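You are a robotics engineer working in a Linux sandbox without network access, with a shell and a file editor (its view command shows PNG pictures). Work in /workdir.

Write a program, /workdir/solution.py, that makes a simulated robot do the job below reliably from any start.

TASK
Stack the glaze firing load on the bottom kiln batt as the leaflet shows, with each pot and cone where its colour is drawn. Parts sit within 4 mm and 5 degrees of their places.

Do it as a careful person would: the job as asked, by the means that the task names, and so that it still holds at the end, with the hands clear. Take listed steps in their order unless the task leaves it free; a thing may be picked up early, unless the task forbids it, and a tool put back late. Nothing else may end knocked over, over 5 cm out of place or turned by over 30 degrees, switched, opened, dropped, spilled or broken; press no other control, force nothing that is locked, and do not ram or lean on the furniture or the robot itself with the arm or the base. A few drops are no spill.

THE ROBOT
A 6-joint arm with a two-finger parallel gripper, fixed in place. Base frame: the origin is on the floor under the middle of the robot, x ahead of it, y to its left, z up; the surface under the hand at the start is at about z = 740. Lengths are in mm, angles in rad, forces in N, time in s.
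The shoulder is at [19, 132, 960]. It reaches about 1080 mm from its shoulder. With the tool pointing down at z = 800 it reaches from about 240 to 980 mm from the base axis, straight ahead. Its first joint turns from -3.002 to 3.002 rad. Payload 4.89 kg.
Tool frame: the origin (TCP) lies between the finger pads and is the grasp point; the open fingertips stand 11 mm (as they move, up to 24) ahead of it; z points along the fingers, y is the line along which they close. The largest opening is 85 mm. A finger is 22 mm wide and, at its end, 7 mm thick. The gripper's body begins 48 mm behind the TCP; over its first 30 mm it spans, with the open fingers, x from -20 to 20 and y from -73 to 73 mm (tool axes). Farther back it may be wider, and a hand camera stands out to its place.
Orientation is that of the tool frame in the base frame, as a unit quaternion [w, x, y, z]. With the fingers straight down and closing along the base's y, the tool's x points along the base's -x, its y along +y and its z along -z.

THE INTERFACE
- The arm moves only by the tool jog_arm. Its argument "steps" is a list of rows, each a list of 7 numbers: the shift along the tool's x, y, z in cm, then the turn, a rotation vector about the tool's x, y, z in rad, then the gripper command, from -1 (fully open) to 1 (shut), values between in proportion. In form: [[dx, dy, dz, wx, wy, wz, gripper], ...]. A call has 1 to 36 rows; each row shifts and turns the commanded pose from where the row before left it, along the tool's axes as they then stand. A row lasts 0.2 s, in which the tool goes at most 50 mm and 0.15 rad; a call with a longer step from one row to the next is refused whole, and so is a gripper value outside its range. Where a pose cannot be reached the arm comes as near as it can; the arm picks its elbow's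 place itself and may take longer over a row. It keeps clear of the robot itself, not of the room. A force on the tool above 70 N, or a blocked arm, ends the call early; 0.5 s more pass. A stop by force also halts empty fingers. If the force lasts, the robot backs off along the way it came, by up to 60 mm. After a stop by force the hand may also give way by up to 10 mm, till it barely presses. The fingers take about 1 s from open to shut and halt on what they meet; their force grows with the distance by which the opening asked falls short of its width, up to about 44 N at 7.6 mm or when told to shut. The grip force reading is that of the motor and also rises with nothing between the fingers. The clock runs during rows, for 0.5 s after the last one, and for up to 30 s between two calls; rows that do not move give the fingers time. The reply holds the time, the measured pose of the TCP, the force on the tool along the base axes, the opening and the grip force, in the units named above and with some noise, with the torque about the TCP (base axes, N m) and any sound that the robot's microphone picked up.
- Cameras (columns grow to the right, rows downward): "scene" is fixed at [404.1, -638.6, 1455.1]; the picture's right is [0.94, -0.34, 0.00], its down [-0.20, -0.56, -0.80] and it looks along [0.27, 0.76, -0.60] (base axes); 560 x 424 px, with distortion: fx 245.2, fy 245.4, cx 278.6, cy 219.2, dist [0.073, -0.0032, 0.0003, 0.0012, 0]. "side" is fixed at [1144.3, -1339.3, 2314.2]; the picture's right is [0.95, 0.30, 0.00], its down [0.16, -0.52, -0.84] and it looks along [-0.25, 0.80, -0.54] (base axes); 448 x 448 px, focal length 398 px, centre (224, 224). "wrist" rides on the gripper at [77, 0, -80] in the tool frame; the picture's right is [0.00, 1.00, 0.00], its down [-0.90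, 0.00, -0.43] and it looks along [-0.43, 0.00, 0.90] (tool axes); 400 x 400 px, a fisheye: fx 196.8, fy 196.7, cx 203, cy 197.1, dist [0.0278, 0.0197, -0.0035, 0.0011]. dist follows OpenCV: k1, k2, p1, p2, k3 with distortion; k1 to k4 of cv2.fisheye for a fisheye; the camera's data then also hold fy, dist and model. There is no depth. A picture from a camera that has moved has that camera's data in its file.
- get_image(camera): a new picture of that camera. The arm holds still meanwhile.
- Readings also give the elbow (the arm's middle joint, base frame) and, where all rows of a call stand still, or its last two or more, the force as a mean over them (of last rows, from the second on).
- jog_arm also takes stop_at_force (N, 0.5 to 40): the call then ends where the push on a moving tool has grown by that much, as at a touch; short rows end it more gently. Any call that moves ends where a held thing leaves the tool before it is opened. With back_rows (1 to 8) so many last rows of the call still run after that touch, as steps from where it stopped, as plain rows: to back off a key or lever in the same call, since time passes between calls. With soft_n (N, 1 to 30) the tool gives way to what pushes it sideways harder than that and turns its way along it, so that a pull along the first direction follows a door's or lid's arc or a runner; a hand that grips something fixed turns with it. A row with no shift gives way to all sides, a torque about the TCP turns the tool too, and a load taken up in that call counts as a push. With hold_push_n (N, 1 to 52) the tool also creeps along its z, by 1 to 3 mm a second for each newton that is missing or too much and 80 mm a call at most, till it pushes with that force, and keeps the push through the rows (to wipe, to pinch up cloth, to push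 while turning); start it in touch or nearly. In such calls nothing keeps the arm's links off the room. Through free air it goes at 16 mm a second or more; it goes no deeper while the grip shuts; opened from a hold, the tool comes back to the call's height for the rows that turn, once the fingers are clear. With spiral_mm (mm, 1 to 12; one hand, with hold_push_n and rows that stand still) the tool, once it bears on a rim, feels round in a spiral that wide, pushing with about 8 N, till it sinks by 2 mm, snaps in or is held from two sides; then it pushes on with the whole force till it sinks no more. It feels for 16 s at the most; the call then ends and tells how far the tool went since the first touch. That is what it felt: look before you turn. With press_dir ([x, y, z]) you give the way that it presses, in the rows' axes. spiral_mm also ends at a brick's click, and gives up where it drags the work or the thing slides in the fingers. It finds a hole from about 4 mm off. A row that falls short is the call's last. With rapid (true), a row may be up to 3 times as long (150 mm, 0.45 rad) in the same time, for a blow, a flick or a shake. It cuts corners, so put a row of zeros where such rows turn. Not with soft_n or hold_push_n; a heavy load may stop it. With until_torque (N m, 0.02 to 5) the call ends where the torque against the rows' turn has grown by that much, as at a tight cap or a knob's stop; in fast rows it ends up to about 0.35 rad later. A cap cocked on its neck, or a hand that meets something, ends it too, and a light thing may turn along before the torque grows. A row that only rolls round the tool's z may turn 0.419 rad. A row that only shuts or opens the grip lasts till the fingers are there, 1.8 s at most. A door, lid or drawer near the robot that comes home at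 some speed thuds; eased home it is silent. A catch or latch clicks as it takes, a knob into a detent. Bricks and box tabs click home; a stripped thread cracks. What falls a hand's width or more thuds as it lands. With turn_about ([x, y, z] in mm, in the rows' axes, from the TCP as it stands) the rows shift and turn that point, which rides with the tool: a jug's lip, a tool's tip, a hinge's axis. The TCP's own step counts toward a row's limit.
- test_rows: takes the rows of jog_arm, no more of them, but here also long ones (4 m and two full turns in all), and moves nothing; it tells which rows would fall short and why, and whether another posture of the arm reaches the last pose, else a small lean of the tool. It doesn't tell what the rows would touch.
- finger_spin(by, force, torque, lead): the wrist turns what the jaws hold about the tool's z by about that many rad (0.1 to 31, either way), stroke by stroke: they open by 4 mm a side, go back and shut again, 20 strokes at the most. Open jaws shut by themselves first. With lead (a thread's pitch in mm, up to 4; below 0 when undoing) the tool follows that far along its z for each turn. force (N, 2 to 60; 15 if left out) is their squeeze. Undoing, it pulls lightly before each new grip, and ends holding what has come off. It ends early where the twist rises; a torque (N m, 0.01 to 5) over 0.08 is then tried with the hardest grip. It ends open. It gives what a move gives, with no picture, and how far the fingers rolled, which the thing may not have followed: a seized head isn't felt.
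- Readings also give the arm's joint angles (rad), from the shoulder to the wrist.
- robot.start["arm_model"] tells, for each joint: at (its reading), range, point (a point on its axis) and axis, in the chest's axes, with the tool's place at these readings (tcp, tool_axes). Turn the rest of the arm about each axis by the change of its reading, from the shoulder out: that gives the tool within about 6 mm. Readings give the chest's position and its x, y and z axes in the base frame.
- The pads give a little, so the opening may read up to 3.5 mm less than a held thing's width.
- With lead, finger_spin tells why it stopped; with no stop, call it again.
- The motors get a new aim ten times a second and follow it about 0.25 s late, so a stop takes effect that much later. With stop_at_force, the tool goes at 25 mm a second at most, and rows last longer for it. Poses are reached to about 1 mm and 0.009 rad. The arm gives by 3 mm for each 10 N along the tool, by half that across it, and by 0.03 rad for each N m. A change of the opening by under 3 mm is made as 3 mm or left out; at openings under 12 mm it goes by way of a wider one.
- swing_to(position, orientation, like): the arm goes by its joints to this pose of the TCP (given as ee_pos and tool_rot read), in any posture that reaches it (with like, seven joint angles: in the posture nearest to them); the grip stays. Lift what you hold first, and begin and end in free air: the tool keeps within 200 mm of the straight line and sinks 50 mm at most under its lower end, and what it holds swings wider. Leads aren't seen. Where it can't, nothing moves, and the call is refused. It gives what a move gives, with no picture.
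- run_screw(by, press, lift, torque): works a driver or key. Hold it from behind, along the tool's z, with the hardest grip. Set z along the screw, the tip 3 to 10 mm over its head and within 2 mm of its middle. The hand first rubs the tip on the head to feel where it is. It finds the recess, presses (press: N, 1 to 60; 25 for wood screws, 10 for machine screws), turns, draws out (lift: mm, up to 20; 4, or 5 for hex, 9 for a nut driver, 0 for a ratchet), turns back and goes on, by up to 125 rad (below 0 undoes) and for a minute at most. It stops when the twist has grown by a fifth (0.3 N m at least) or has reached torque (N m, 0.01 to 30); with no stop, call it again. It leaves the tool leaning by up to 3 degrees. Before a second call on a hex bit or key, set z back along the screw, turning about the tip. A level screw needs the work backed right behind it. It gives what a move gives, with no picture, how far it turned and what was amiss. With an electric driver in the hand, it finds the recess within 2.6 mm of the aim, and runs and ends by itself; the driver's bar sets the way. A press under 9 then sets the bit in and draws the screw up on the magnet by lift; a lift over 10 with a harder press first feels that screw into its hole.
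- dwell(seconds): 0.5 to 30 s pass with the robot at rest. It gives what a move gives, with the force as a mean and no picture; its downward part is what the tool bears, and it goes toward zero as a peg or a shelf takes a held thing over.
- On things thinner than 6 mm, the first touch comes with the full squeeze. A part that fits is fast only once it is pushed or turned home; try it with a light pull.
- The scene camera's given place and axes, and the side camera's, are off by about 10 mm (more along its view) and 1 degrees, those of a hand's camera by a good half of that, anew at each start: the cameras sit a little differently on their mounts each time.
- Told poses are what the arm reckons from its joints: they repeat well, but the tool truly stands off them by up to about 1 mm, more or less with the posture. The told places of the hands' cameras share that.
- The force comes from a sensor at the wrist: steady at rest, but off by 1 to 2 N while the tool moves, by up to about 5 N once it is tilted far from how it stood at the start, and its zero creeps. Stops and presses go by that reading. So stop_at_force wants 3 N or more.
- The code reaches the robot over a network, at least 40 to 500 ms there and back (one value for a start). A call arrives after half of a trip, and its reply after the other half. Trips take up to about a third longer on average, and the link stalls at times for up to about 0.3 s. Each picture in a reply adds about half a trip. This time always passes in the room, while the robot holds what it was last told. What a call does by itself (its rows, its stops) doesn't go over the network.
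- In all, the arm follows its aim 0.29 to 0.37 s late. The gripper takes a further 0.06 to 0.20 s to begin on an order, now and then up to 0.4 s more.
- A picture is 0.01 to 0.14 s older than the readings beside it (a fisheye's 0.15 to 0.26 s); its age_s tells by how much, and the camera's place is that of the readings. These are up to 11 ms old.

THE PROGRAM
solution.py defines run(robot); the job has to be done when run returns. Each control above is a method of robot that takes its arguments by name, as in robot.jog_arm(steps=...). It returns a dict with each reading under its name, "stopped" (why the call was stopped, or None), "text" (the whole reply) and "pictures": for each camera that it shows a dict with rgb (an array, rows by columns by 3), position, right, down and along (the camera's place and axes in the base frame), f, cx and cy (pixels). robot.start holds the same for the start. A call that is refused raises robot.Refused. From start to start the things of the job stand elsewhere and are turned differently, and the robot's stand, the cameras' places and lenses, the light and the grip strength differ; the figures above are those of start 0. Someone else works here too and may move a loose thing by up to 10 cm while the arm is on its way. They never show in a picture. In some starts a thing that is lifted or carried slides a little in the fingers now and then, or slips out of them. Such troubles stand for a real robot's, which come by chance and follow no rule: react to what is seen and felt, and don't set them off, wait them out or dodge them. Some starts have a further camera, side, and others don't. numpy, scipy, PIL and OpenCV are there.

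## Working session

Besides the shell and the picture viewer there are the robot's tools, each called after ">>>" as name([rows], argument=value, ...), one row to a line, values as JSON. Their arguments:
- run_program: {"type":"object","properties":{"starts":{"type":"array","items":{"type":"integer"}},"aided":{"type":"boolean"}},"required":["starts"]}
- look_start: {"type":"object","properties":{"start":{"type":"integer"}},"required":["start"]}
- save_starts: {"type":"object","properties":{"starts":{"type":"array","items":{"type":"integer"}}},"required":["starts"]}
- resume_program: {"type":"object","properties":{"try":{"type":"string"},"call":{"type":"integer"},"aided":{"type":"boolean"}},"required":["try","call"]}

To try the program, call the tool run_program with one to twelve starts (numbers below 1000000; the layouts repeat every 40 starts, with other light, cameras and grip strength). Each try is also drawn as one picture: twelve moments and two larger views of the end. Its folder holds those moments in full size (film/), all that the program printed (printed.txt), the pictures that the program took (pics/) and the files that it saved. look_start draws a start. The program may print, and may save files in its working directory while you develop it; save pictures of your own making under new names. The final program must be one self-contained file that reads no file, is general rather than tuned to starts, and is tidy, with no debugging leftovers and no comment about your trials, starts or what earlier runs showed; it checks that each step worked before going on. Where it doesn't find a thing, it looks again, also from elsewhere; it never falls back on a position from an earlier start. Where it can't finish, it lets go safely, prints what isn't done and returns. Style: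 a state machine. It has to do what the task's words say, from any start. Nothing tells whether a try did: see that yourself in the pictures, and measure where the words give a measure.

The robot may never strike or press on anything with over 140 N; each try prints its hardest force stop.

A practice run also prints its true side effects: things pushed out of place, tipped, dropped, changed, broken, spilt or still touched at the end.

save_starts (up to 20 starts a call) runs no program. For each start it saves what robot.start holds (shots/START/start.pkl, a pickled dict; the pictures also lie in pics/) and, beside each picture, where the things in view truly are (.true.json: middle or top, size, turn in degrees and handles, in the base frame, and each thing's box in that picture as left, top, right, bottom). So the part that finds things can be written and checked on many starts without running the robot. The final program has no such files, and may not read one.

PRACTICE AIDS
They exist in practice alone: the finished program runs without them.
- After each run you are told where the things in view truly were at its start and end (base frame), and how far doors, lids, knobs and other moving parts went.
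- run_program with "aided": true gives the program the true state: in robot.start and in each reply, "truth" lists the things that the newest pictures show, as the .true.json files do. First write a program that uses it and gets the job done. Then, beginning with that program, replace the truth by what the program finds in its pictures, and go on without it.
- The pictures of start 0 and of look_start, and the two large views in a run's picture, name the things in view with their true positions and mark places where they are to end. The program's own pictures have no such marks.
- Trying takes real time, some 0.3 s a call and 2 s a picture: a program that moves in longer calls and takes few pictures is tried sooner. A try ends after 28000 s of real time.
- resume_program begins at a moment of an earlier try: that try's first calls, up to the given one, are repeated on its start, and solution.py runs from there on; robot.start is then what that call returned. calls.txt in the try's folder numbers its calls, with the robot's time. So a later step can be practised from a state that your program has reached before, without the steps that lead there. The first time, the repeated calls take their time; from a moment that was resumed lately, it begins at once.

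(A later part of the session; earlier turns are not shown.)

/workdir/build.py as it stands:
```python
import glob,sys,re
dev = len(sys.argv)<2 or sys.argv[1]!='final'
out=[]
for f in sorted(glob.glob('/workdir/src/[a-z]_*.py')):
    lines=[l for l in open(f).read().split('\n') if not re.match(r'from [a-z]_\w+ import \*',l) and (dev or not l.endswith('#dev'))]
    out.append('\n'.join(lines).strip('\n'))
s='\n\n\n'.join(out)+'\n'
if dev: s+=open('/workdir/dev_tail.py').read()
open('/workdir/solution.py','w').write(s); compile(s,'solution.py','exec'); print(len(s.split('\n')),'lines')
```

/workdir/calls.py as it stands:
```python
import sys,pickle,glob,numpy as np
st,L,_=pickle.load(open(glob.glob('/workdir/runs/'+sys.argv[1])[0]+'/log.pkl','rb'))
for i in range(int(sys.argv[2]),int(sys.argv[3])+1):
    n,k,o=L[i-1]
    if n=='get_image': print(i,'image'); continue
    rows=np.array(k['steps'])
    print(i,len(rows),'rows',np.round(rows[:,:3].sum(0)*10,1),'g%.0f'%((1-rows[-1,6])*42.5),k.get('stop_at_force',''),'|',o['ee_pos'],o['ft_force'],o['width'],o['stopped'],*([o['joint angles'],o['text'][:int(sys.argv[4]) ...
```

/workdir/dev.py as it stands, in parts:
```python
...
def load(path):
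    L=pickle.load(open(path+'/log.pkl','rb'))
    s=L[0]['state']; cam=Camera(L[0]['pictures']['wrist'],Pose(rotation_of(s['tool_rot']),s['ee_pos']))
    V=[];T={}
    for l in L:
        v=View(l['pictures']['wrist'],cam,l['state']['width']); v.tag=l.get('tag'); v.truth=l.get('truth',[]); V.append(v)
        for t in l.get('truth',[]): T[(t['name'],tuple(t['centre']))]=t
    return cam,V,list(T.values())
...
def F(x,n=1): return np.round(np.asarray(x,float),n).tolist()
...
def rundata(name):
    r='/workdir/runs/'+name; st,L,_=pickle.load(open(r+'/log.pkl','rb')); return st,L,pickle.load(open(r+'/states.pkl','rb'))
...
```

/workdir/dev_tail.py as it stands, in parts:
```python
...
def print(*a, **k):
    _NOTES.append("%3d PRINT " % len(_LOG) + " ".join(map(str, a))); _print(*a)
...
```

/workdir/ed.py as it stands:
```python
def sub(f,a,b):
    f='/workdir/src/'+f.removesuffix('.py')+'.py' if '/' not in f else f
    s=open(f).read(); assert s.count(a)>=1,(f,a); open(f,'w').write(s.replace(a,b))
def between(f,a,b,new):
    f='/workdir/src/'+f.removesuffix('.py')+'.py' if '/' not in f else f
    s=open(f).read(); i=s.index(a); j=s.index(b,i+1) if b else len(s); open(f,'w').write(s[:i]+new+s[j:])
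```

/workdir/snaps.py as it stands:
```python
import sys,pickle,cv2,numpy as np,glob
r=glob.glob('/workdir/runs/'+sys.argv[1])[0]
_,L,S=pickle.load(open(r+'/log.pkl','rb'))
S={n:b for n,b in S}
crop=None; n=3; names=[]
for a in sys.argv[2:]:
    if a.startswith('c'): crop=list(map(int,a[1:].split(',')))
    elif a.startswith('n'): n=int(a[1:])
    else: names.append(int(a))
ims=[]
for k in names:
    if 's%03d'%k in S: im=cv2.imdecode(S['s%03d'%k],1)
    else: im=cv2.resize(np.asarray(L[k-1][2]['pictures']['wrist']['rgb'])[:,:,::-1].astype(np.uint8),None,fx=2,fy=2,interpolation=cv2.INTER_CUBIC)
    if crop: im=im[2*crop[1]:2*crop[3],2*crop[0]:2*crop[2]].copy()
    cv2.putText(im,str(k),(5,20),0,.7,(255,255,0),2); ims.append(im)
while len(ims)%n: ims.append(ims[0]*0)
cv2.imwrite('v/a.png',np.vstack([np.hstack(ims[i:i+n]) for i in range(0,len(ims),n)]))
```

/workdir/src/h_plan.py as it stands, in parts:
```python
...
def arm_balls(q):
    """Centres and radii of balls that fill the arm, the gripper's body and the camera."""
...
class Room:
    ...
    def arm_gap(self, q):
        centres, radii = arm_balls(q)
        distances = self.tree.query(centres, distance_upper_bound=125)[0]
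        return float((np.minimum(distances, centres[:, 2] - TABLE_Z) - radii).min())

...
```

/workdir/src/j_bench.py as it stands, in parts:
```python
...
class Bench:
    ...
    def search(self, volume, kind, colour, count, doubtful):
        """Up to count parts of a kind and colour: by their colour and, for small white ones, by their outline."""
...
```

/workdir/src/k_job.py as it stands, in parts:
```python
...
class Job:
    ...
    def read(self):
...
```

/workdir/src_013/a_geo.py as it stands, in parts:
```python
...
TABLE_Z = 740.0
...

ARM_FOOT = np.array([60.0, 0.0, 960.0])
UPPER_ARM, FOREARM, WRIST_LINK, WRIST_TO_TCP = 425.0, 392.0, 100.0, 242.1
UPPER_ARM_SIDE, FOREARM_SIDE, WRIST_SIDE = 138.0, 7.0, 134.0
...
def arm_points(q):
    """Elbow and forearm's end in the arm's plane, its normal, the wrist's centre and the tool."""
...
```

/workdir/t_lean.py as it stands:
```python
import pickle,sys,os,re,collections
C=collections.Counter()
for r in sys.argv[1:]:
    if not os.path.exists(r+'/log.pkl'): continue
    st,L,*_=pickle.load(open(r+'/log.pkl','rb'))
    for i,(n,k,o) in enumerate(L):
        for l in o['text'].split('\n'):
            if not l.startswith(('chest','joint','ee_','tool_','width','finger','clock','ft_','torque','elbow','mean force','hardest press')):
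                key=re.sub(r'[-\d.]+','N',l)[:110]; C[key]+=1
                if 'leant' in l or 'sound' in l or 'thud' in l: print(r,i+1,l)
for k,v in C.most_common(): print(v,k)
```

```bash
cd /workdir && python calls.py 014_start59 158 162 330; python t_lean.py runs/014_* | cut -c1-170 | head -30
```

```text
158 27 rows [-343.  -202.  -160.4] g85  | [551.0, -228.4, 832.6] [-1.4, -1.6, 1.3] 85.3 None [-1.049, 0.684, 0.0, 2.475, 3.84, 0.747, 2.4] clock: 433.8
ee_pos: [551.0, -228.4, 832.6]
tool_rot: [0.002, 0.874, 0.0, 0.485]
ft_force: [-1.4, -1.6, 1.3]
mean force: [-1.19, -1.51, 1.25]
torque: [0.14, 0.03, 0.17]
width: 85.3
finger_force: 0.1
joint angles: [-1.049, 0.684, 0.0, 2.475, 3.84, 0.747, 2.4]
elbow: [200.0, -229.0, 1289.9]
joints allow a turn about the tool's z o
159 image
160 4 rows [-8.8 -0.9  3.9] g40  | [550.1, -227.5, 823.3] [-1.0, -1.5, 1.3] 40.0 None [-1.049, 0.723, 0.0, 2.473, 3.878, 0.749, 2.414] clock: 436.0
ee_pos: [550.1, -227.5, 823.3]
tool_rot: [0.001, 0.874, -0.006, 0.486]
ft_force: [-1.0, -1.5, 1.3]
torque: [0.14, 0.06, 0.18]
width: 40.0
finger_force: 0.0
joint angles: [-1.049, 0.723, 0.0, 2.473, 3.878, 0.749, 2.414]
elbow: [206.1, -240.0, 1279.0]
joints allow a turn about the tool's z of: [0.524, -5.411]
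chest po
161 13 rows [-51.3   0.   31.5] g40 6.0 | [549.9, -227.7, 792.9] [-1.2, -2.1, 1.6] 39.7 None [-1.047, 0.834, 0.0, 2.449, 3.971, 0.752, 2.41] clock: 438.4
ee_pos: [549.9, -227.7, 792.9]
tool_rot: [0.005, 0.874, -0.004, 0.486]
ft_force: [-1.2, -2.1, 1.6]
torque: [0.17, 0.09, 0.23]
width: 39.7
finger_force: 0.1
joint angles: [-1.047, 0.834, 0.0, 2.449, 3.971, 0.752, 2.41]
elbow: [223.0, -269.1, 1245.0]
out of reach, approached as far as the arm can: row 8 (row 8: the ar
162 4 rows [ 34.1   0.2 -21.2] g40  | [549.7, -227.9, 833.0] [-1.3, -1.9, 0.9] 40.0 None [-1.047, 0.684, 0.0, 2.48, 3.852, 0.754, 2.41] clock: 440.1
ee_pos: [549.7, -227.9, 833.0]
tool_rot: [0.005, 0.874, -0.004, 0.486]
ft_force: [-1.3, -1.9, 0.9]
torque: [0.16, 0.0, 0.18]
width: 40.0
finger_force: 0.0
joint angles: [-1.047, 0.684, 0.0, 2.48, 3.852, 0.754, 2.41]
elbow: [200.2, -228.8, 1289.2]
joints allow a turn about the tool's z of: [0.524, -5.411]
chest posit
725 taken
129 stopped in row N: the force on the tool changed by as much as was asked; the commanded pose now lies on the ro
2 stopped in row N: the held thing left the tool; the commanded pose is now the measured one
1 out of reach, approached as far as the arm can: row N (row N: the arm would meet the robot's body; short by N 
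```

```bash
cd /workdir && export OMP_NUM_THREADS=1 OPENBLAS_NUM_THREADS=1 && cat > t.py <<'E'
from dev import *
L=rundata('014_start59')[1]
print([l for l in L[160][2]['text'].split('\n') if 'reach' in l])
q=np.delete(L[160][2]['joint angles'],2); e,end,side,w,t=arm_points(q); print(F(e),F(end),F(w),F(t.p))
out=[]
for r in sorted(glob.glob('runs/01[1-4]_*')):
    st,L,*_=pickle.load(open(r+'/log.pkl','rb'))
    for i,(n,k,o) in enumerate(L):
        if n=='jog_arm':
            q=np.delete(o['joint angles'],2); e,end,side,w,t=arm_points(q); c,rad=arm_balls(q); c,rad=c[40:],rad[40:]
            low=c[:,2]<1050
            d=(np.hypot(c[:,0],c[:,1])-rad)[low].min(initial=999)
            out.append((round(d),r[5:],i+1,F(end,0),F(w,0),F(q,2),'reach' in o['text']))
for o in sorted(out)[:14]: print(o)
E
python t.py
```

```text
["out of reach, approached as far as the arm can: row 8 (row 8: the arm would meet the robot's body; short by 5.0 mm and 0.0 rad)"]
[217.4, -272.6, 1245.6] [189.8, -224.7, 857.5] [344.5, -224.6, 921.0] [550.1, -227.1, 793.2]
(240, '014_start59', 169, [207.0, -229.0, 935.0], [365.0, -227.0, 990.0], [-1.0, 0.55, 2.46, 3.59, 0.87, 2.37], False)
(242, '012_start13', 20, [282.0, -69.0, 1029.0], [405.0, 33.0, 1078.0], [-0.3, 0.14, 2.54, 3.2, 1.36, 0.01], False)
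(242, '014_start59', 162, [190.0, -225.0, 897.0], [345.0, -225.0, 961.0], [-1.05, 0.68, 2.48, 3.85, 0.75, 2.41], False)
(243, '011_start13', 20, [282.0, -74.0, 1029.0], [407.0, 25.0, 1078.0], [-0.32, 0.14, 2.54, 3.19, 1.35, -0.27], False)
(243, '014_start59', 158, [190.0, -227.0, 897.0], [345.0, -227.0, 960.0], [-1.05, 0.68, 2.48, 3.84, 0.75, 2.4], False)
(243, '014_start59', 171, [208.0, -229.0, 927.0], [366.0, -227.0, 982.0], [-1.0, 0.57, 2.46, 3.61, 0.88, 2.37], False)
(244, '014_start59', 175, [209.0, -228.0, 936.0], [367.0, -225.0, 991.0], [-0.99, 0.54, 2.46, 3.59, 0.88, 2.38], False)
(245, '014_start59', 160, [190.0, -225.0, 887.0], [344.0, -226.0, 950.0], [-1.05, 0.72, 2.47, 3.88, 0.75, 2.41], False)
(245, '014_start59', 161, [190.0, -225.0, 857.0], [344.0, -225.0, 921.0], [-1.05, 0.83, 2.45, 3.97, 0.75, 2.41], True)
(257, '014_start59', 174, [210.0, -229.0, 886.0], [367.0, -225.0, 941.0], [-0.99, 0.73, 2.44, 3.75, 0.88, 2.38], False)
(261, '011_start13', 557, [188.0, -42.0, 1147.0], [325.0, 54.0, 1147.0], [-0.32, -0.52, 2.58, 2.05, 1.57, 0.46], False)
(261, '014_start59', 172, [210.0, -229.0, 866.0], [367.0, -225.0, 921.0], [-0.99, 0.8, 2.42, 3.81, 0.88, 2.38], False)
(261, '014_start59', 173, [210.0, -228.0, 866.0], [367.0, -225.0, 921.0], [-0.99, 0.8, 2.42, 3.81, 0.88, 2.38], False)
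(263, '014_start73', 160, [200.0, -268.0, 910.0], [358.0, -281.0, 962.0], [-1.09, 0.65, 2.38, 3.57, 0.68, 2.24], False)
```

View /workdir/start0/pics/000_side.png

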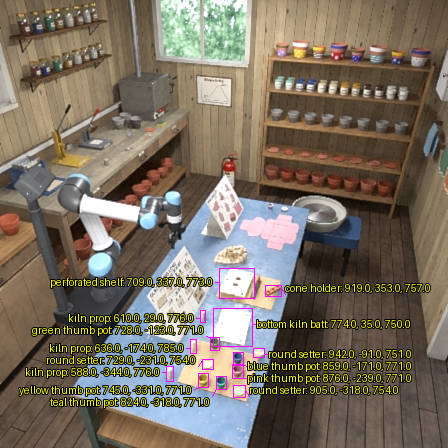

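```bash
cd /workdir && export OMP_NUM_THREADS=1 OPENBLAS_NUM_THREADS=1 && python - <<'E'
from ed import *
sub('a_geo','ARM_FOOT = np.array([60.0, 0.0, 960.0])\n','ARM_FOOT, STAND_RADIUS, STAND_TOP = np.array([60.0, 0.0, 960.0]), 255.0, 815.0\n')
sub('h_plan','''        return float((np.minimum(distances, centres[:, 2] - TABLE_Z) - radii).min())''','''        stand = np.maximum(np.hypot(centres[:, 0], centres[:, 1]) - STAND_RADIUS, centres[:, 2] - STAND_TOP)
        return float((np.min([distances, stand, centres[:, 2] - TABLE_Z], axis=0) - radii).min())''')
E
python build.py; cat > t_end.py <<'E'
"""Errors of the finished load: from a run's aided log, or from 'truly, at the end' lines pasted into a file."""
import sys,pickle,re,numpy as np
def errors(T):
    b=[t for t in T if 'batt' in t[0]][0]; a=np.radians(b[2]); R=np.array([[np.cos(a),np.sin(a)],[-np.sin(a),np.cos(a)]])
    S=[(-60,32),(0,-36),(60,32)]
    W={'setter':(S,757),'prop':([(0,58),(-88,-58),(88,-58)],788),'blue':([S[0]],779),'yellow':([S[1]],779),'teal':([S[2]],779),'pink':([(-66,36)],848),'green':([(66,36)],848),
       'shelf':([(0,0)],822),'holder':([(0,-48)],834),'red':([(-36,-48)],860),'white':([(0,-48)],860),'grey':([(36,-48)],860)}
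    out=[]
    for n,c,y,*r in T:
        k=next((k for k in W if k in n),None)
        if not k: continue
        p=R@(np.array(c[:2])-b[1][:2])
        if 'firing' in n: t=np.radians(y-b[2]); p=p+2.27*np.array([-np.sin(t),np.cos(t)])
        d=min(np.hypot(*(p-s)) for s in W[k][0]); per={'shelf':360,'holder':180}.get(k,120 if 'firing' in n else 0)
        turn=(y-b[2]+per/2)%per-per/2 if per else 0
        out.append((k,round(float(d),1),round(c[2]-W[k][1]),round(turn),r[0] if r else 0))
    return out
def show(name,T):
    E=errors(T); print(name,len(E),'worst',max((e[1],e[0]) for e in E),'dz',max(abs(e[2]) for e in E),'turn',max((abs(e[3]),e[0]) for e in E),'tilt',max(e[4] for e in E))
for r in sys.argv[1:]:
    if r.endswith('.txt'):
        for l in open(r):
            if 'middle' in l: show(l.split()[0],[(n.strip(),list(map(float,c.split(','))),float(y)) for n,c,y in re.findall(r'([a-z ]+) middle \[([^\]]+)\], turned ([-\d.]+)',l.split(':')[-1])])
        continue
    st,L,*_=pickle.load(open(r+'/log.pkl','rb')); T={}
    for n,k,o in [l for l in L if l[0]=='get_image'][-3:]:
        for t in o.get('truth',[]): T[t['name'],tuple(t['centre'])]=(t['name'],t['centre'],t['yaw'],t['tilt'])
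    show(r,list(T.values()))
E
python t_end.py runs/01[234]_*
```

```text
2379 lines
runs/012_start13 15 worst (2.6, 'red') dz 0 turn (0, 'yellow') tilt 0
runs/012_start15 15 worst (4.3, 'white') dz 0 turn (0, 'yellow') tilt 0
runs/012_start21 15 worst (2.2, 'red') dz 0 turn (1, 'white') tilt 0
runs/012_start26 15 worst (309.5, 'holder') dz 81 turn (57, 'holder') tilt 0
runs/012_start3 15 worst (2.9, 'red') dz 0 turn (1, 'holder') tilt 0
runs/012_start36 15 worst (371.8, 'holder') dz 81 turn (79, 'holder') tilt 17
runs/012_start5 15 worst (2.1, 'white') dz 0 turn (2, 'red') tilt 0
runs/012_start9 15 worst (2.9, 'red') dz 0 turn (0, 'yellow') tilt 0
runs/013_start138 15 worst (308.5, 'holder') dz 81 turn (32, 'white') tilt 9
runs/013_start48 15 worst (3.1, 'pink') dz 0 turn (4, 'red') tilt 0
runs/013_start51 15 worst (2.2, 'white') dz 0 turn (1, 'white') tilt 0
runs/013_start61 15 worst (2.2, 'setter') dz 0 turn (2, 'white') tilt 0
runs/013_start62 15 worst (408.9, 'pink') dz 81 turn (176, 'shelf') tilt 180
runs/013_start66 15 worst (4.2, 'red') dz 0 turn (1, 'shelf') tilt 0
runs/013_start76 15 worst (2.8, 'holder') dz 0 turn (4, 'white') tilt 0
runs/013_start78 15 worst (3.6, 'red') dz 0 turn (2, 'white') tilt 0
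runs/014_start102 15 worst (4.4, 'white') dz 0 turn (1, 'red') tilt 0
runs/014_start178 15 worst (1.6, 'yellow') dz 0 turn (1, 'white') tilt 0
runs/014_start59 15 worst (1.9, 'setter') dz 0 turn (1, 'white') tilt 0
runs/014_start63 15 worst (3.4, 'red') dz 0 turn (1, 'white') tilt 0
runs/014_start65 15 worst (2.8, 'red') dz 0 turn (0, 'yellow') tilt 0
runs/014_start70 15 worst (3.2, 'red') dz 0 turn (2, 'red') tilt 0
runs/014_start72 15 worst (304.0, 'red') dz 81 turn (52, 'white') tilt 32
runs/014_start73 15 worst (2.8, 'pink') dz 0 turn (1, 'red') tilt 0
```

```bash
cd /workdir && export OMP_NUM_THREADS=1 OPENBLAS_NUM_THREADS=1 && cat > t_bias.py <<'E'
import sys,pickle,re,numpy as np,collections
np.set_printoptions(suppress=True,linewidth=200,precision=1)
S=[(-60,32),(0,-36),(60,32)]
W={'setter':S,'prop':[(0,58),(-88,-58),(88,-58)],'blue':[S[0]],'yellow':[S[1]],'teal':[S[2]],'pink':[(-66,36)],'green':[(66,36)],'shelf':[(0,0)],'holder':[(0,-48)],'red':[(-36,-48)],'white':[(0,-48)],'grey':[(36,-48)]}
D=collections.defaultdict(list); DW=collections.defaultdict(list)
for r in sys.argv[1:]:
    if 'stacked.' not in open(r+'/printed.txt').read(): continue
    st,L,*_=pickle.load(open(r+'/log.pkl','rb')); T={}
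    for n,k,o in [l for l in L if l[0]=='get_image'][-3:]:
        for t in o.get('truth',[]): T[t['name'],tuple(t['centre'])]=t
    T=list(T.values()); b=[t for t in T if 'batt' in t['name']][0]
    P=np.array([t['centre'][:2] for t in T if 'prop' in t['name']])
    a=np.radians(b['yaw']); R=np.array([[np.cos(a),np.sin(a)],[-np.sin(a),np.cos(a)]]); row={}
    for t in T:
        k=next((k for k in W if k in t['name']),None)
        if not k: continue
        p=R@(np.array(t['centre'][:2])-b['centre'][:2])
        if 'firing' in t['name']: u=np.radians(t['yaw']-b['yaw']); p=p+2.27*np.array([-np.sin(u),np.cos(u)])
        e=min((p-s for s in W[k]),key=np.linalg.norm); D[k].append(e); DW[k].append(R.T@e); row[k]=e
    rv=[l for l in open(r+'/notes.txt') if 'review step 7' in l][-1]
    print(r[5:],b['yaw'],*[f'{k} {row[k]}' for k in ('shelf','holder','red','white') if k in row],re.search('<.*>',rv).group(0))
for k in D: print(k,len(D[k]),'batt frame',np.mean(D[k],0),np.std(D[k],0),'world',np.mean(DW[k],0),np.std(DW[k],0))
E
python t_bias.py runs/01[234]_*
```

```text
012_start13 -91.0 shelf [-0.  1.] holder [0.8 2. ] red [-0.2  2.6] white [-0.2  2.3] <0.3 1.4 0.0 y-0.3 t0.0>
012_start15 98.0 shelf [2.1 0.7] holder [2.6 2.2] red [2.  2.5] white [2.5 3.5] <1.3 1.8 0.0 y0.0 t0.0>
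012_start21 180.0 shelf [1. 0.] holder [1. 1.] red [2.  0.9] white [1.9 0.8] <0.6 0.5 -0.0 y-0.3 t0.0>
012_start3 93.0 shelf [ 0.9 -1.1] holder [ 1.4 -1.1] red [ 2.5 -1.5] white [ 1.3 -0.9] <0.2 -0.4 0.0 y0.4 t0.0>
012_start5 171.0 shelf [-1.1  0.8] holder [-1.7  1.2] red [-0.4  1.2] white [-1.   1.8] <-0.9 0.5 -0.0 y-0.6 t0.0>
012_start9 175.0 shelf [-0.1  1. ] holder [2.1 1. ] red [2.9 0.6] white [1.9 1.7] <1.5 0.7 0.0 y-0.6 t0.0>
013_start48 3.0 shelf [-0.1 -2. ] holder [ 0.4 -2.1] red [ 0.4 -1.3] white [-0.5 -2.3] <0.6 -0.8 0.0 y0.1 t0.0>
013_start51 -96.0 shelf [0. 0.] holder [-1.1  0.6] red [-0.5  2. ] white [-2.1  0.6] <-0.5 1.2 0.0 y0.1 t0.0>
013_start61 180.0 shelf [1. 1.] holder [0. 1.] red [0.9 0.8] white [0.9 0.8] <-0.1 0.5 0.0 y0.2 t0.0>
013_start66 160.0 shelf [0. 0.] holder [ 2.6 -0. ] red [ 4.1 -0.6] white [2. 0.] <1.9 -0.0 0.0 y0.1 t0.0>
013_start76 -90.0 shelf [ 1. -0.] holder [ 2. -2.] red [ 2.  -1.1] white [ 1.1 -1.3] <0.5 -1.5 0.0 y-0.0 t0.0>
013_start78 -166.0 shelf [ 0.7 -1.2] holder [ 2.5 -0. ] red [ 3.6 -0.2] white [2.7 0.2] <2.1 0.4 0.0 y-0.2 t0.0>
014_start102 -95.0 shelf [0.9 1.1] holder [1.9 3. ] red [1.7 2.9] white [1.8 4. ] <1.1 2.1 0.0 y0.4 t0.0>
014_start178 -135.0 shelf [0. 0.] holder [-0.7  0.6] red [0.5 0.9] white [-0.1  0.9] <0.1 0.6 -0.0 y0.1 t0.0>
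014_start59 93.0 shelf [-0.9  1.1] holder [-0.5  1. ] red [0.5 0.8] white [-0.5  1.2] <-0.3 0.3 0.0 y0.1 t0.0>
014_start63 162.0 shelf [0. 0.] holder [ 1.2 -1. ] red [ 3.1 -1.3] white [ 1.6 -0.5] <1.3 -0.7 0.0 y0.4 t0.0>
014_start65 99.0 shelf [-1.1 -0.8] holder [-1.7 -1.3] red [-0.3 -2.8] white [-1.2 -2.2] <-0.5 -1.5 0.0 y0.7 t0.0>
014_start70 -84.0 shelf [-1.   0.1] holder [-0.9  0.8] red [-2.9  1.4] white [-2.8  0.7] <-1.0 0.8 0.0 y0.1 t0.0>
014_start73 140.0 shelf [-0.8 -0.6] holder [-1.5 -1.6] red [-0.8 -1.9] white [-1.6 -1.8] <-1.0 -1.3 0.0 y-0.2 t0.0>
prop 57 batt frame [ 0.1 -0.1] [0.7 0.7] world [0.  0.1] [0.6 0.7]
setter 57 batt frame [0.3 0. ] [0.9 0.9] world [-0.1 -0.2] [0.8 1. ]
blue 19 batt frame [0.  0.1] [0.7 0.7] world [0.2 0. ] [0.8 0.7]
yellow 19 batt frame [-0.1  0.1] [1.  0.8] world [ 0.5 -0.2] [0.9 0.7]
teal 19 batt frame [ 0.1 -0.1] [0.7 0.7] world [ 0.1 -0.2] [0.6 0.8]
pink 19 batt frame [ 0.4 -0.3] [1. 1.] world [0.1 0.2] [1.1 0.9]
green 19 batt frame [-0.  -0.1] [1.  1.1] world [ 0.3 -0.1] [1.1 0.9]
shelf 19 batt frame [0.1 0.1] [0.9 0.9] world [ 0.1 -0.2] [0.8 1. ]
holder 19 batt frame [0.5 0.3] [1.5 1.4] world [-0.  -0.3] [1.7 1.3]
red 19 batt frame [1.1 0.3] [1.7 1.6] world [-0.3  0.2] [2.1 1.5]
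white 19 batt frame [0.4 0.5] [1.6 1.7] world [-0.2 -0.2] [1.9 1.5]
```

```bash
cd /workdir && export OMP_NUM_THREADS=1 OPENBLAS_NUM_THREADS=1 && cat > t_touch.py <<'E'
import sys,re,numpy as np,collections
np.set_printoptions(suppress=True,linewidth=200,precision=2)
D=collections.defaultdict(list)
for r in sys.argv[1:]:
    kind=None; touch=None; by=None
    for l in open(r+'/notes.txt'):
        if ' plates ' in l or ' camera ' in l: by=np.radians(float(re.search(r' y([-\d.]+)',l).group(1)))
        m=re.search(r'plan step (\d): \w+ (\w+)',l)
        if m: kind=m.group(1)+m.group(2); touch=None
        if 'plan aside' in l: kind=None
        m=re.search(r'(?:touch|probe \d+) \w+ \[([^\]]+)\]',l)
        if m: touch=np.array(m.group(1).split(),float)[:2]
        m=re.search(r' check <(\S+) (\S+)',l)
        if m and kind and touch is not None:
            R=np.array([[np.cos(by),-np.sin(by)],[np.sin(by),np.cos(by)]])
            D[kind].append([*touch,*(R@np.array(m.groups(),float))])
for k,v in D.items():
    v=np.array(v); print(k,len(v),'touch',v[:,:2].mean(0),v[:,:2].std(0),'check',v[:,2:].mean(0),v[:,2:].std(0),'rest',(v[:,2:]-v[:,:2]).std(0),'max',np.linalg.norm(v[:,2:],axis=1).max().round(1))
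E
python t_touch.py runs/01[234]_*; grep -A22 "plan step 7" runs/014_start102/notes.txt | cut -c1-150 | grep -v "=="
```

```text
2setter 72 touch [ 0.25 -0.11] [0.38 0.35] check [-0.18 -0.22] [1.14 0.83] rest [1.13 0.77] max 6.6
3pot 72 touch [ 0.35 -0.13] [0.41 0.4 ] check [ 0.11 -0.16] [0.74 0.62] rest [0.67 0.57] max 1.8
4prop 72 touch [0.14 0.05] [0.39 0.41] check [0.01 0.01] [0.4  0.39] rest [0.61 0.6 ] max 0.9
5shelf 23 touch [0.15 0.  ] [0.35 0.32] check [ 0.18 -0.07] [0.62 0.61] rest [0.77 0.6 ] max 1.7
6pot 46 touch [ 0.1  -0.08] [0.44 0.34] check [0.11 0.01] [0.73 0.51] rest [0.6  0.48] max 1.9
7holder 19 touch [ 0.11 -0.04] [0.37 0.39] check [ 0.17 -0.12] [0.95 0.62] rest [0.73 0.5 ] max 2.1
8cone 58 touch [0.07 0.03] [0.41 0.37] check [ 0.62 -0.2 ] [1.12 1.05] rest [1.1  1.16] max 7.4
241 1393 plan step 7: terracotta holder at [0.0, -48.0] on the shelf <929.0 210.2 749.0 y91.7 t0.0> 1.86 (2.00 None 0.00 7.00 -0.28 3.14 [0.01 1.19 0.
243 1403 locate [-0.06 -0.25 0.00] 0.71 0.88 169 (0.88 0.99 0.99 0.96)
246 1415 gripped <0.4 -0.5 0.0 y0.0 t0.4> [-0.10 -0.40 -0.30] 28.00 16.70
250 1438 in hand True [0.34 -0.07 -0.02] -0.67 0.70 121 28.00
250 1438 track shelf <0.5 0.6 0.0 y0.1 t0.0> 0.76 212
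251 1454 touch True [0.40 -0.51 0.85] [-0.20 -0.20 -0.20]
254 1463 track shelf <0.1 -0.3 0.0 y-0.1 t0.0> 0.82 309
254 1463 check <1.3 1.6 0.0 y180.0 t0.0> 0.77 169
254 1466 plan step 8: white cone at [0.0, 0.0] on the holder <852.6 236.2 749.0 y-31.8 t0.0> 2.05 (15.00 None 0.00 4.00 0.00 1.05 [0.13 1.00 0.99 1.99
256 1480 locate [1.29 0.62 0.00] 0.72 0.98 79 (0.98 0.98)
259 1492 gripped <-0.5 0.1 0.2 y0.2 t0.1> [-0.30 -0.40 0.50] 13.60 17.20
263 1511 in hand True [0.83 0.28 0.02] -0.07 0.63 31 13.60
```

```bash
cd /workdir && python - <<'E'
import glob,re,numpy as np
for f in sorted(glob.glob('runs/01[234]_*/notes.txt')):
    L=open(f).read().split('\n')
    for i,l in enumerate(L):
        m=re.search(r' check <(\S+) (\S+) \S+ y(\S+) t(\S+)> (\S+)',l)
        if m and (np.hypot(float(m[1]),float(m[2]))>2.9 or float(m[5])<0.42):
            prev=[x for x in L[:i] if ' plan ' in x][-1]; nxt=[x for x in L[i+1:] if ' plan ' in x or 'SEEK' in x or 'INSPECT' in x][:1]
            print(f[5:-10],l[:4],l[9:60],'|',prev[9:40],'|',nxt and nxt[0][9:60])
E
```

```text
012_start15 236  check <-2.6 0.0 -0.0 y179.3 t0.0> 0.29 160 | plan aside holder 9.05 (2.00 No | == SEEK
012_start21 155  check <0.7 -0.2 0.0 y-40.8 t0.0> 0.40 124 | plan step 4: white prop at [0.0 | plan step 4: white prop at [-88.0, -58.0] on the ba
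012_start3  72  check <-2.9 -5.9 0.0 y40.9 t0.0> 0.67 95 | plan step 2: white setter at [0 | plan step 2: white setter at [0.0, -36.0] on the ba
012_start3 390  check <-5.6 4.8 -0.0 y2.2 t0.0> 0.90 79 | plan step 8: red cone at [-36.0 | plan step 8: red cone at [-36.0, 0.0] on the holder
012_start9 247  check <-3.6 0.5 0.0 y0.2 t0.0> 0.29 160 | plan aside holder 8.04 (2.00 No | == SEEK
013_start51  58  check <-1.8 -5.8 -0.0 y-143.6 t0.0> 0.66 94 | plan step 2: white setter at [6 | plan step 2: white setter at [60.0, 32.0] on the ba
013_start62 260  check <-0.3 -0.6 0.0 y-136.0 t0.0> 0.39 93 | plan step 4: white prop at [0.0 | plan step 4: white prop at [0.0, 58.0] on the batt 
013_start76  84  check <0.7 -1.2 -0.0 y-150.0 t0.0> 0.39 79 | plan step 2: white setter at [- | plan step 3: blue pot at [-60.0, 32.0] on the batt 
013_start76 172  check <0.2 -0.6 -0.0 y-137.3 t0.0> 0.37 127 | plan step 4: white prop at [-88 | == INSPECT
013_start78 156  check <-0.1 -0.4 0.0 y-76.5 t0.0> 0.37 128 | plan step 4: white prop at [88. | plan step 4: white prop at [-88.0, -58.0] on the ba
014_start59 257  check <-3.3 -0.1 0.0 y-1.2 t0.0> 0.77 160 | plan aside holder 5.59 (2.00 No | plan step 7: terracotta holder at [0.0, -48.0] on t
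014_start63 170  check <-0.5 0.1 -0.0 y-12.3 t0.0> 0.41 126 | plan step 4: white prop at [0.0 | plan step 4: white prop at [88.0, -58.0] on the bat
```

```bash
cd /workdir && awk '$1>=374 && $1<=410' runs/012_start3/notes.txt | grep -v "==" | cut -c1-150; awk '$1>=60 && $1<=82' runs/012_start3/notes.txt | grep -v "==" | cut -c1-150;  awk '$1>=46 && $1<=68' runs/013_start51/notes.txt | grep -v "==\|found\|cand" | cut -c1-150; python snaps.py 013_start51 54 58 c100,150,300,350 n2; cp v/a.png v/b.png; python snaps.py 012_start3 68 72 385 390 c100,150,300,350 n4
```

```text
374 2139 probe 15 True [-0.60 -2.37 10.61] [0.00 0.00 0.90]
377 2154 probe 16 True [1.20 -1.97 10.61] [-1.30 0.00 1.00]
382 2177 probe 17 True [1.60 -1.17 10.81] [-0.60 0.20 0.90]
383 PRINT place: the cone doesn't go home
386 2196 in hand True [0.23 -0.01 0.01] -0.00 0.57 46 13.70
387 2207 touch True [-0.29 0.36 -1.70] [-0.60 -0.30 0.20]
390 2216 check <-5.6 4.8 -0.0 y2.2 t0.0> 0.90 79
390 2219 plan step 8: red cone at [-36.0, 0.0] on the holder <758.1 -152.6 749.0 y-10.5 t0.0> 2.18 (15.00 None 0.00 4.00 0.00 1.05 [-0.40 0.75 1.48 2.
392 2232 locate [0.67 2.09 0.00] 0.71 0.97 79 (0.88)
395 2242 gripped <-0.6 0.8 0.2 y0.2 t0.3> [-0.50 -0.30 0.40] 13.70 21.90
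399 2266 in hand True [0.55 0.61 -0.02] 0.46 0.67 32 13.70
399 2266 track holder <-0.4 -0.2 -0.0 y0.1 t0.0> 0.70 149
401 2276 in hand True [-0.31 0.02 -0.03] 0.40 0.66 32 13.70
401 2276 track holder <0.3 0.1 -0.0 y-0.0 t0.0> 0.62 116
402 2289 probe 0 True [-0.31 -0.45 10.14] [0.30 0.10 1.00]
405 2299 in hand True [0.07 -0.07 -0.02] 0.45 0.69 32 13.70
405 2299 track holder <1.5 0.5 0.0 y-0.4 t0.0> 0.61 113
407 2315 probe 1 True [-0.20 -0.25 9.93] [-0.60 0.10 0.10]
410 2326 in hand True [-0.19 0.04 -0.02] 0.41 0.73 33 13.70
410 2326 track holder <1.7 0.4 0.0 y-0.5 t0.0> 0.52 114
 61  440 locate [0.16 -0.12 0.00] 0.80 0.92 94 (0.97 0.87 0.79 0.94 0.93)
 64  453 gripped <0.1 0.1 -0.6 y0.1 t0.5> [0.20 0.50 2.70] 50.00 19.50
 68  477 in hand True [0.39 0.09 -0.02] -0.43 0.63 71 50.00
 68  477 track batt <-0.1 0.1 -0.0 y0.1 t0.0> 0.80 235
 69  489 touch True [-0.21 -0.18 0.35] [0.60 0.50 1.10]
 72  498 track batt <-0.1 0.1 -0.0 y0.0 t0.0> 0.85 273
 72  498 check <-2.9 -5.9 0.0 y40.9 t0.0> 0.67 95
 72  501 plan step 2: white setter at [0.0, -36.0] on the batt <807.6 109.9 752.0 y134.0 t0.0> 0.61 (2.00 None 0.00 7.00 0.00 [-0.03 0.85 1.32 2.17 1.
 74  509 locate [0.22 0.10 -0.00] 0.77 0.91 94 (0.91)
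 74  509 track batt <0.1 -0.4 -0.0 y0.0 t0.0> 0.82 279
 77  519 gripped <0.2 0.2 0.2 y-0.2 t0.4> [0.10 0.50 0.30] 50.00 18.50
 78  525 nudged [0.24 -0.26 0.41]
 81  532 track batt <-0.3 0.1 -0.0 y-0.0 t0.0> 0.85 275
 81  532 check <1.0 -0.3 -0.0 y38.6 t0.0> 0.72 94
 81  533 plan step 2: white setter at [60.0, 32.0] on the batt <941.8 -298.2 749.0 y82.7 t0.0> 1.00 (2.00 None 0.00 7.00 -0.42 [-0.54 1.14 0.89 2.37 1
 47  415 locate [0.23 0.45 0.00] 0.74 0.85 95 (0.75 0.85 0.96 0.89)
 50  429 gripped <-0.2 0.2 0.2 y0.2 t0.4> [-0.10 0.20 1.00] 50.80 28.70
 54  449 in hand True [0.63 0.01 -0.01] -0.18 0.63 73 50.80
 54  449 track batt <-0.5 0.2 0.0 y-0.0 t0.0> 0.72 208
 55  460 touch True [-0.93 -0.74 0.05] [0.40 -0.30 1.60]
 58  469 track batt <0.2 -0.2 -0.0 y0.0 t0.0> 0.73 274
 58  469 check <-1.8 -5.8 -0.0 y-143.6 t0.0> 0.66 94
 58  471 plan step 2: white setter at [60.0, 32.0] on the batt <878.4 42.4 752.0 y120.1 t0.0> 0.62 (2.00 None 0.00 7.00 0.00 [-0.11 1.00 1.03 2.03 1.5
 60  479 locate [0.01 0.16 -0.00] 0.67 0.87 94 (0.73 0.87)
 60  479 track batt <-0.2 -0.0 -0.0 y0.0 t0.0> 0.78 283
 63  492 gripped <0.5 0.1 -0.1 y0.3 t0.4> [-0.30 -0.40 0.40] 50.80 28.20
 64  498 nudged [0.17 -0.05 0.31]
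 67  506 track batt <0.1 0.3 -0.0 y-0.0 t0.0> 0.77 270
 67  506 check <-0.1 0.8 -0.0 y-142.2 t0.0> 0.66 94
 67  508 plan step 2: white setter at [0.0, -36.0] on the batt <941.5 -170.6 749.0 y84.3 t0.0> 0.80 (2.00 None 0.00 7.00 0.14 [-0.34 1.15 0.78 2.06 1.Traceback (most recent call last):
  File "/workdir/snaps.py", line 13, in <module>
    else: im=cv2.resize(np.asarray(L[k-1][2]['pictures']['wrist']['rgb'])[:,:,::-1].astype(np.uint8),None,fx=2,fy=2,interpolation=cv2.INTER_CUBIC)
                                   ~~~~~~~~~~~~~~~~~~~~~^^^^^^^^^
KeyError: 'wrist'
```

```bash
cd /workdir && ls && wc -l src/* && ls runs | tail -20
```

```text
ba0.py
base.py
build.py
cal0.npy
calls.py
cam.py
collect_run.py
collect_tail.py
colours.pkl
colours2.pkl
dev.py
dev_tail.py
e1.py
e2.py
e3.py
e4.py
e5.py
ed.py
lay.py
leaf0.pkl
mkset.py
mkstates.py
n.sh
pics
rp.py
runs
shots
snaps.py
solution.py
src
src_009
src_011
src_012
src_013
start0
stats.py
t.py
t_bias.py
t_end.py
t_far.py
t_feas.py
t_gap.py
t_hand.py
t_lean.py
t_model.py
t_search.py
t_touch.py
th.py
v
   156 src/a_geo.py
   135 src/b_shape.py
    91 src/c_parts.py
   179 src/d_view.py
   126 src/f_fit.py
   395 src/g_search.py
   314 src/h_plan.py
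    72 src/i_arm.py
   319 src/j_bench.py
   533 src/k_job.py
  2320 total
012_start3
012_start36
012_start5
012_start9
013_start138
013_start48
013_start51
013_start61
013_start62
013_start66
013_start76
013_start78
014_start102
014_start178
014_start59
014_start63
014_start65
014_start70
014_start72
014_start73
```

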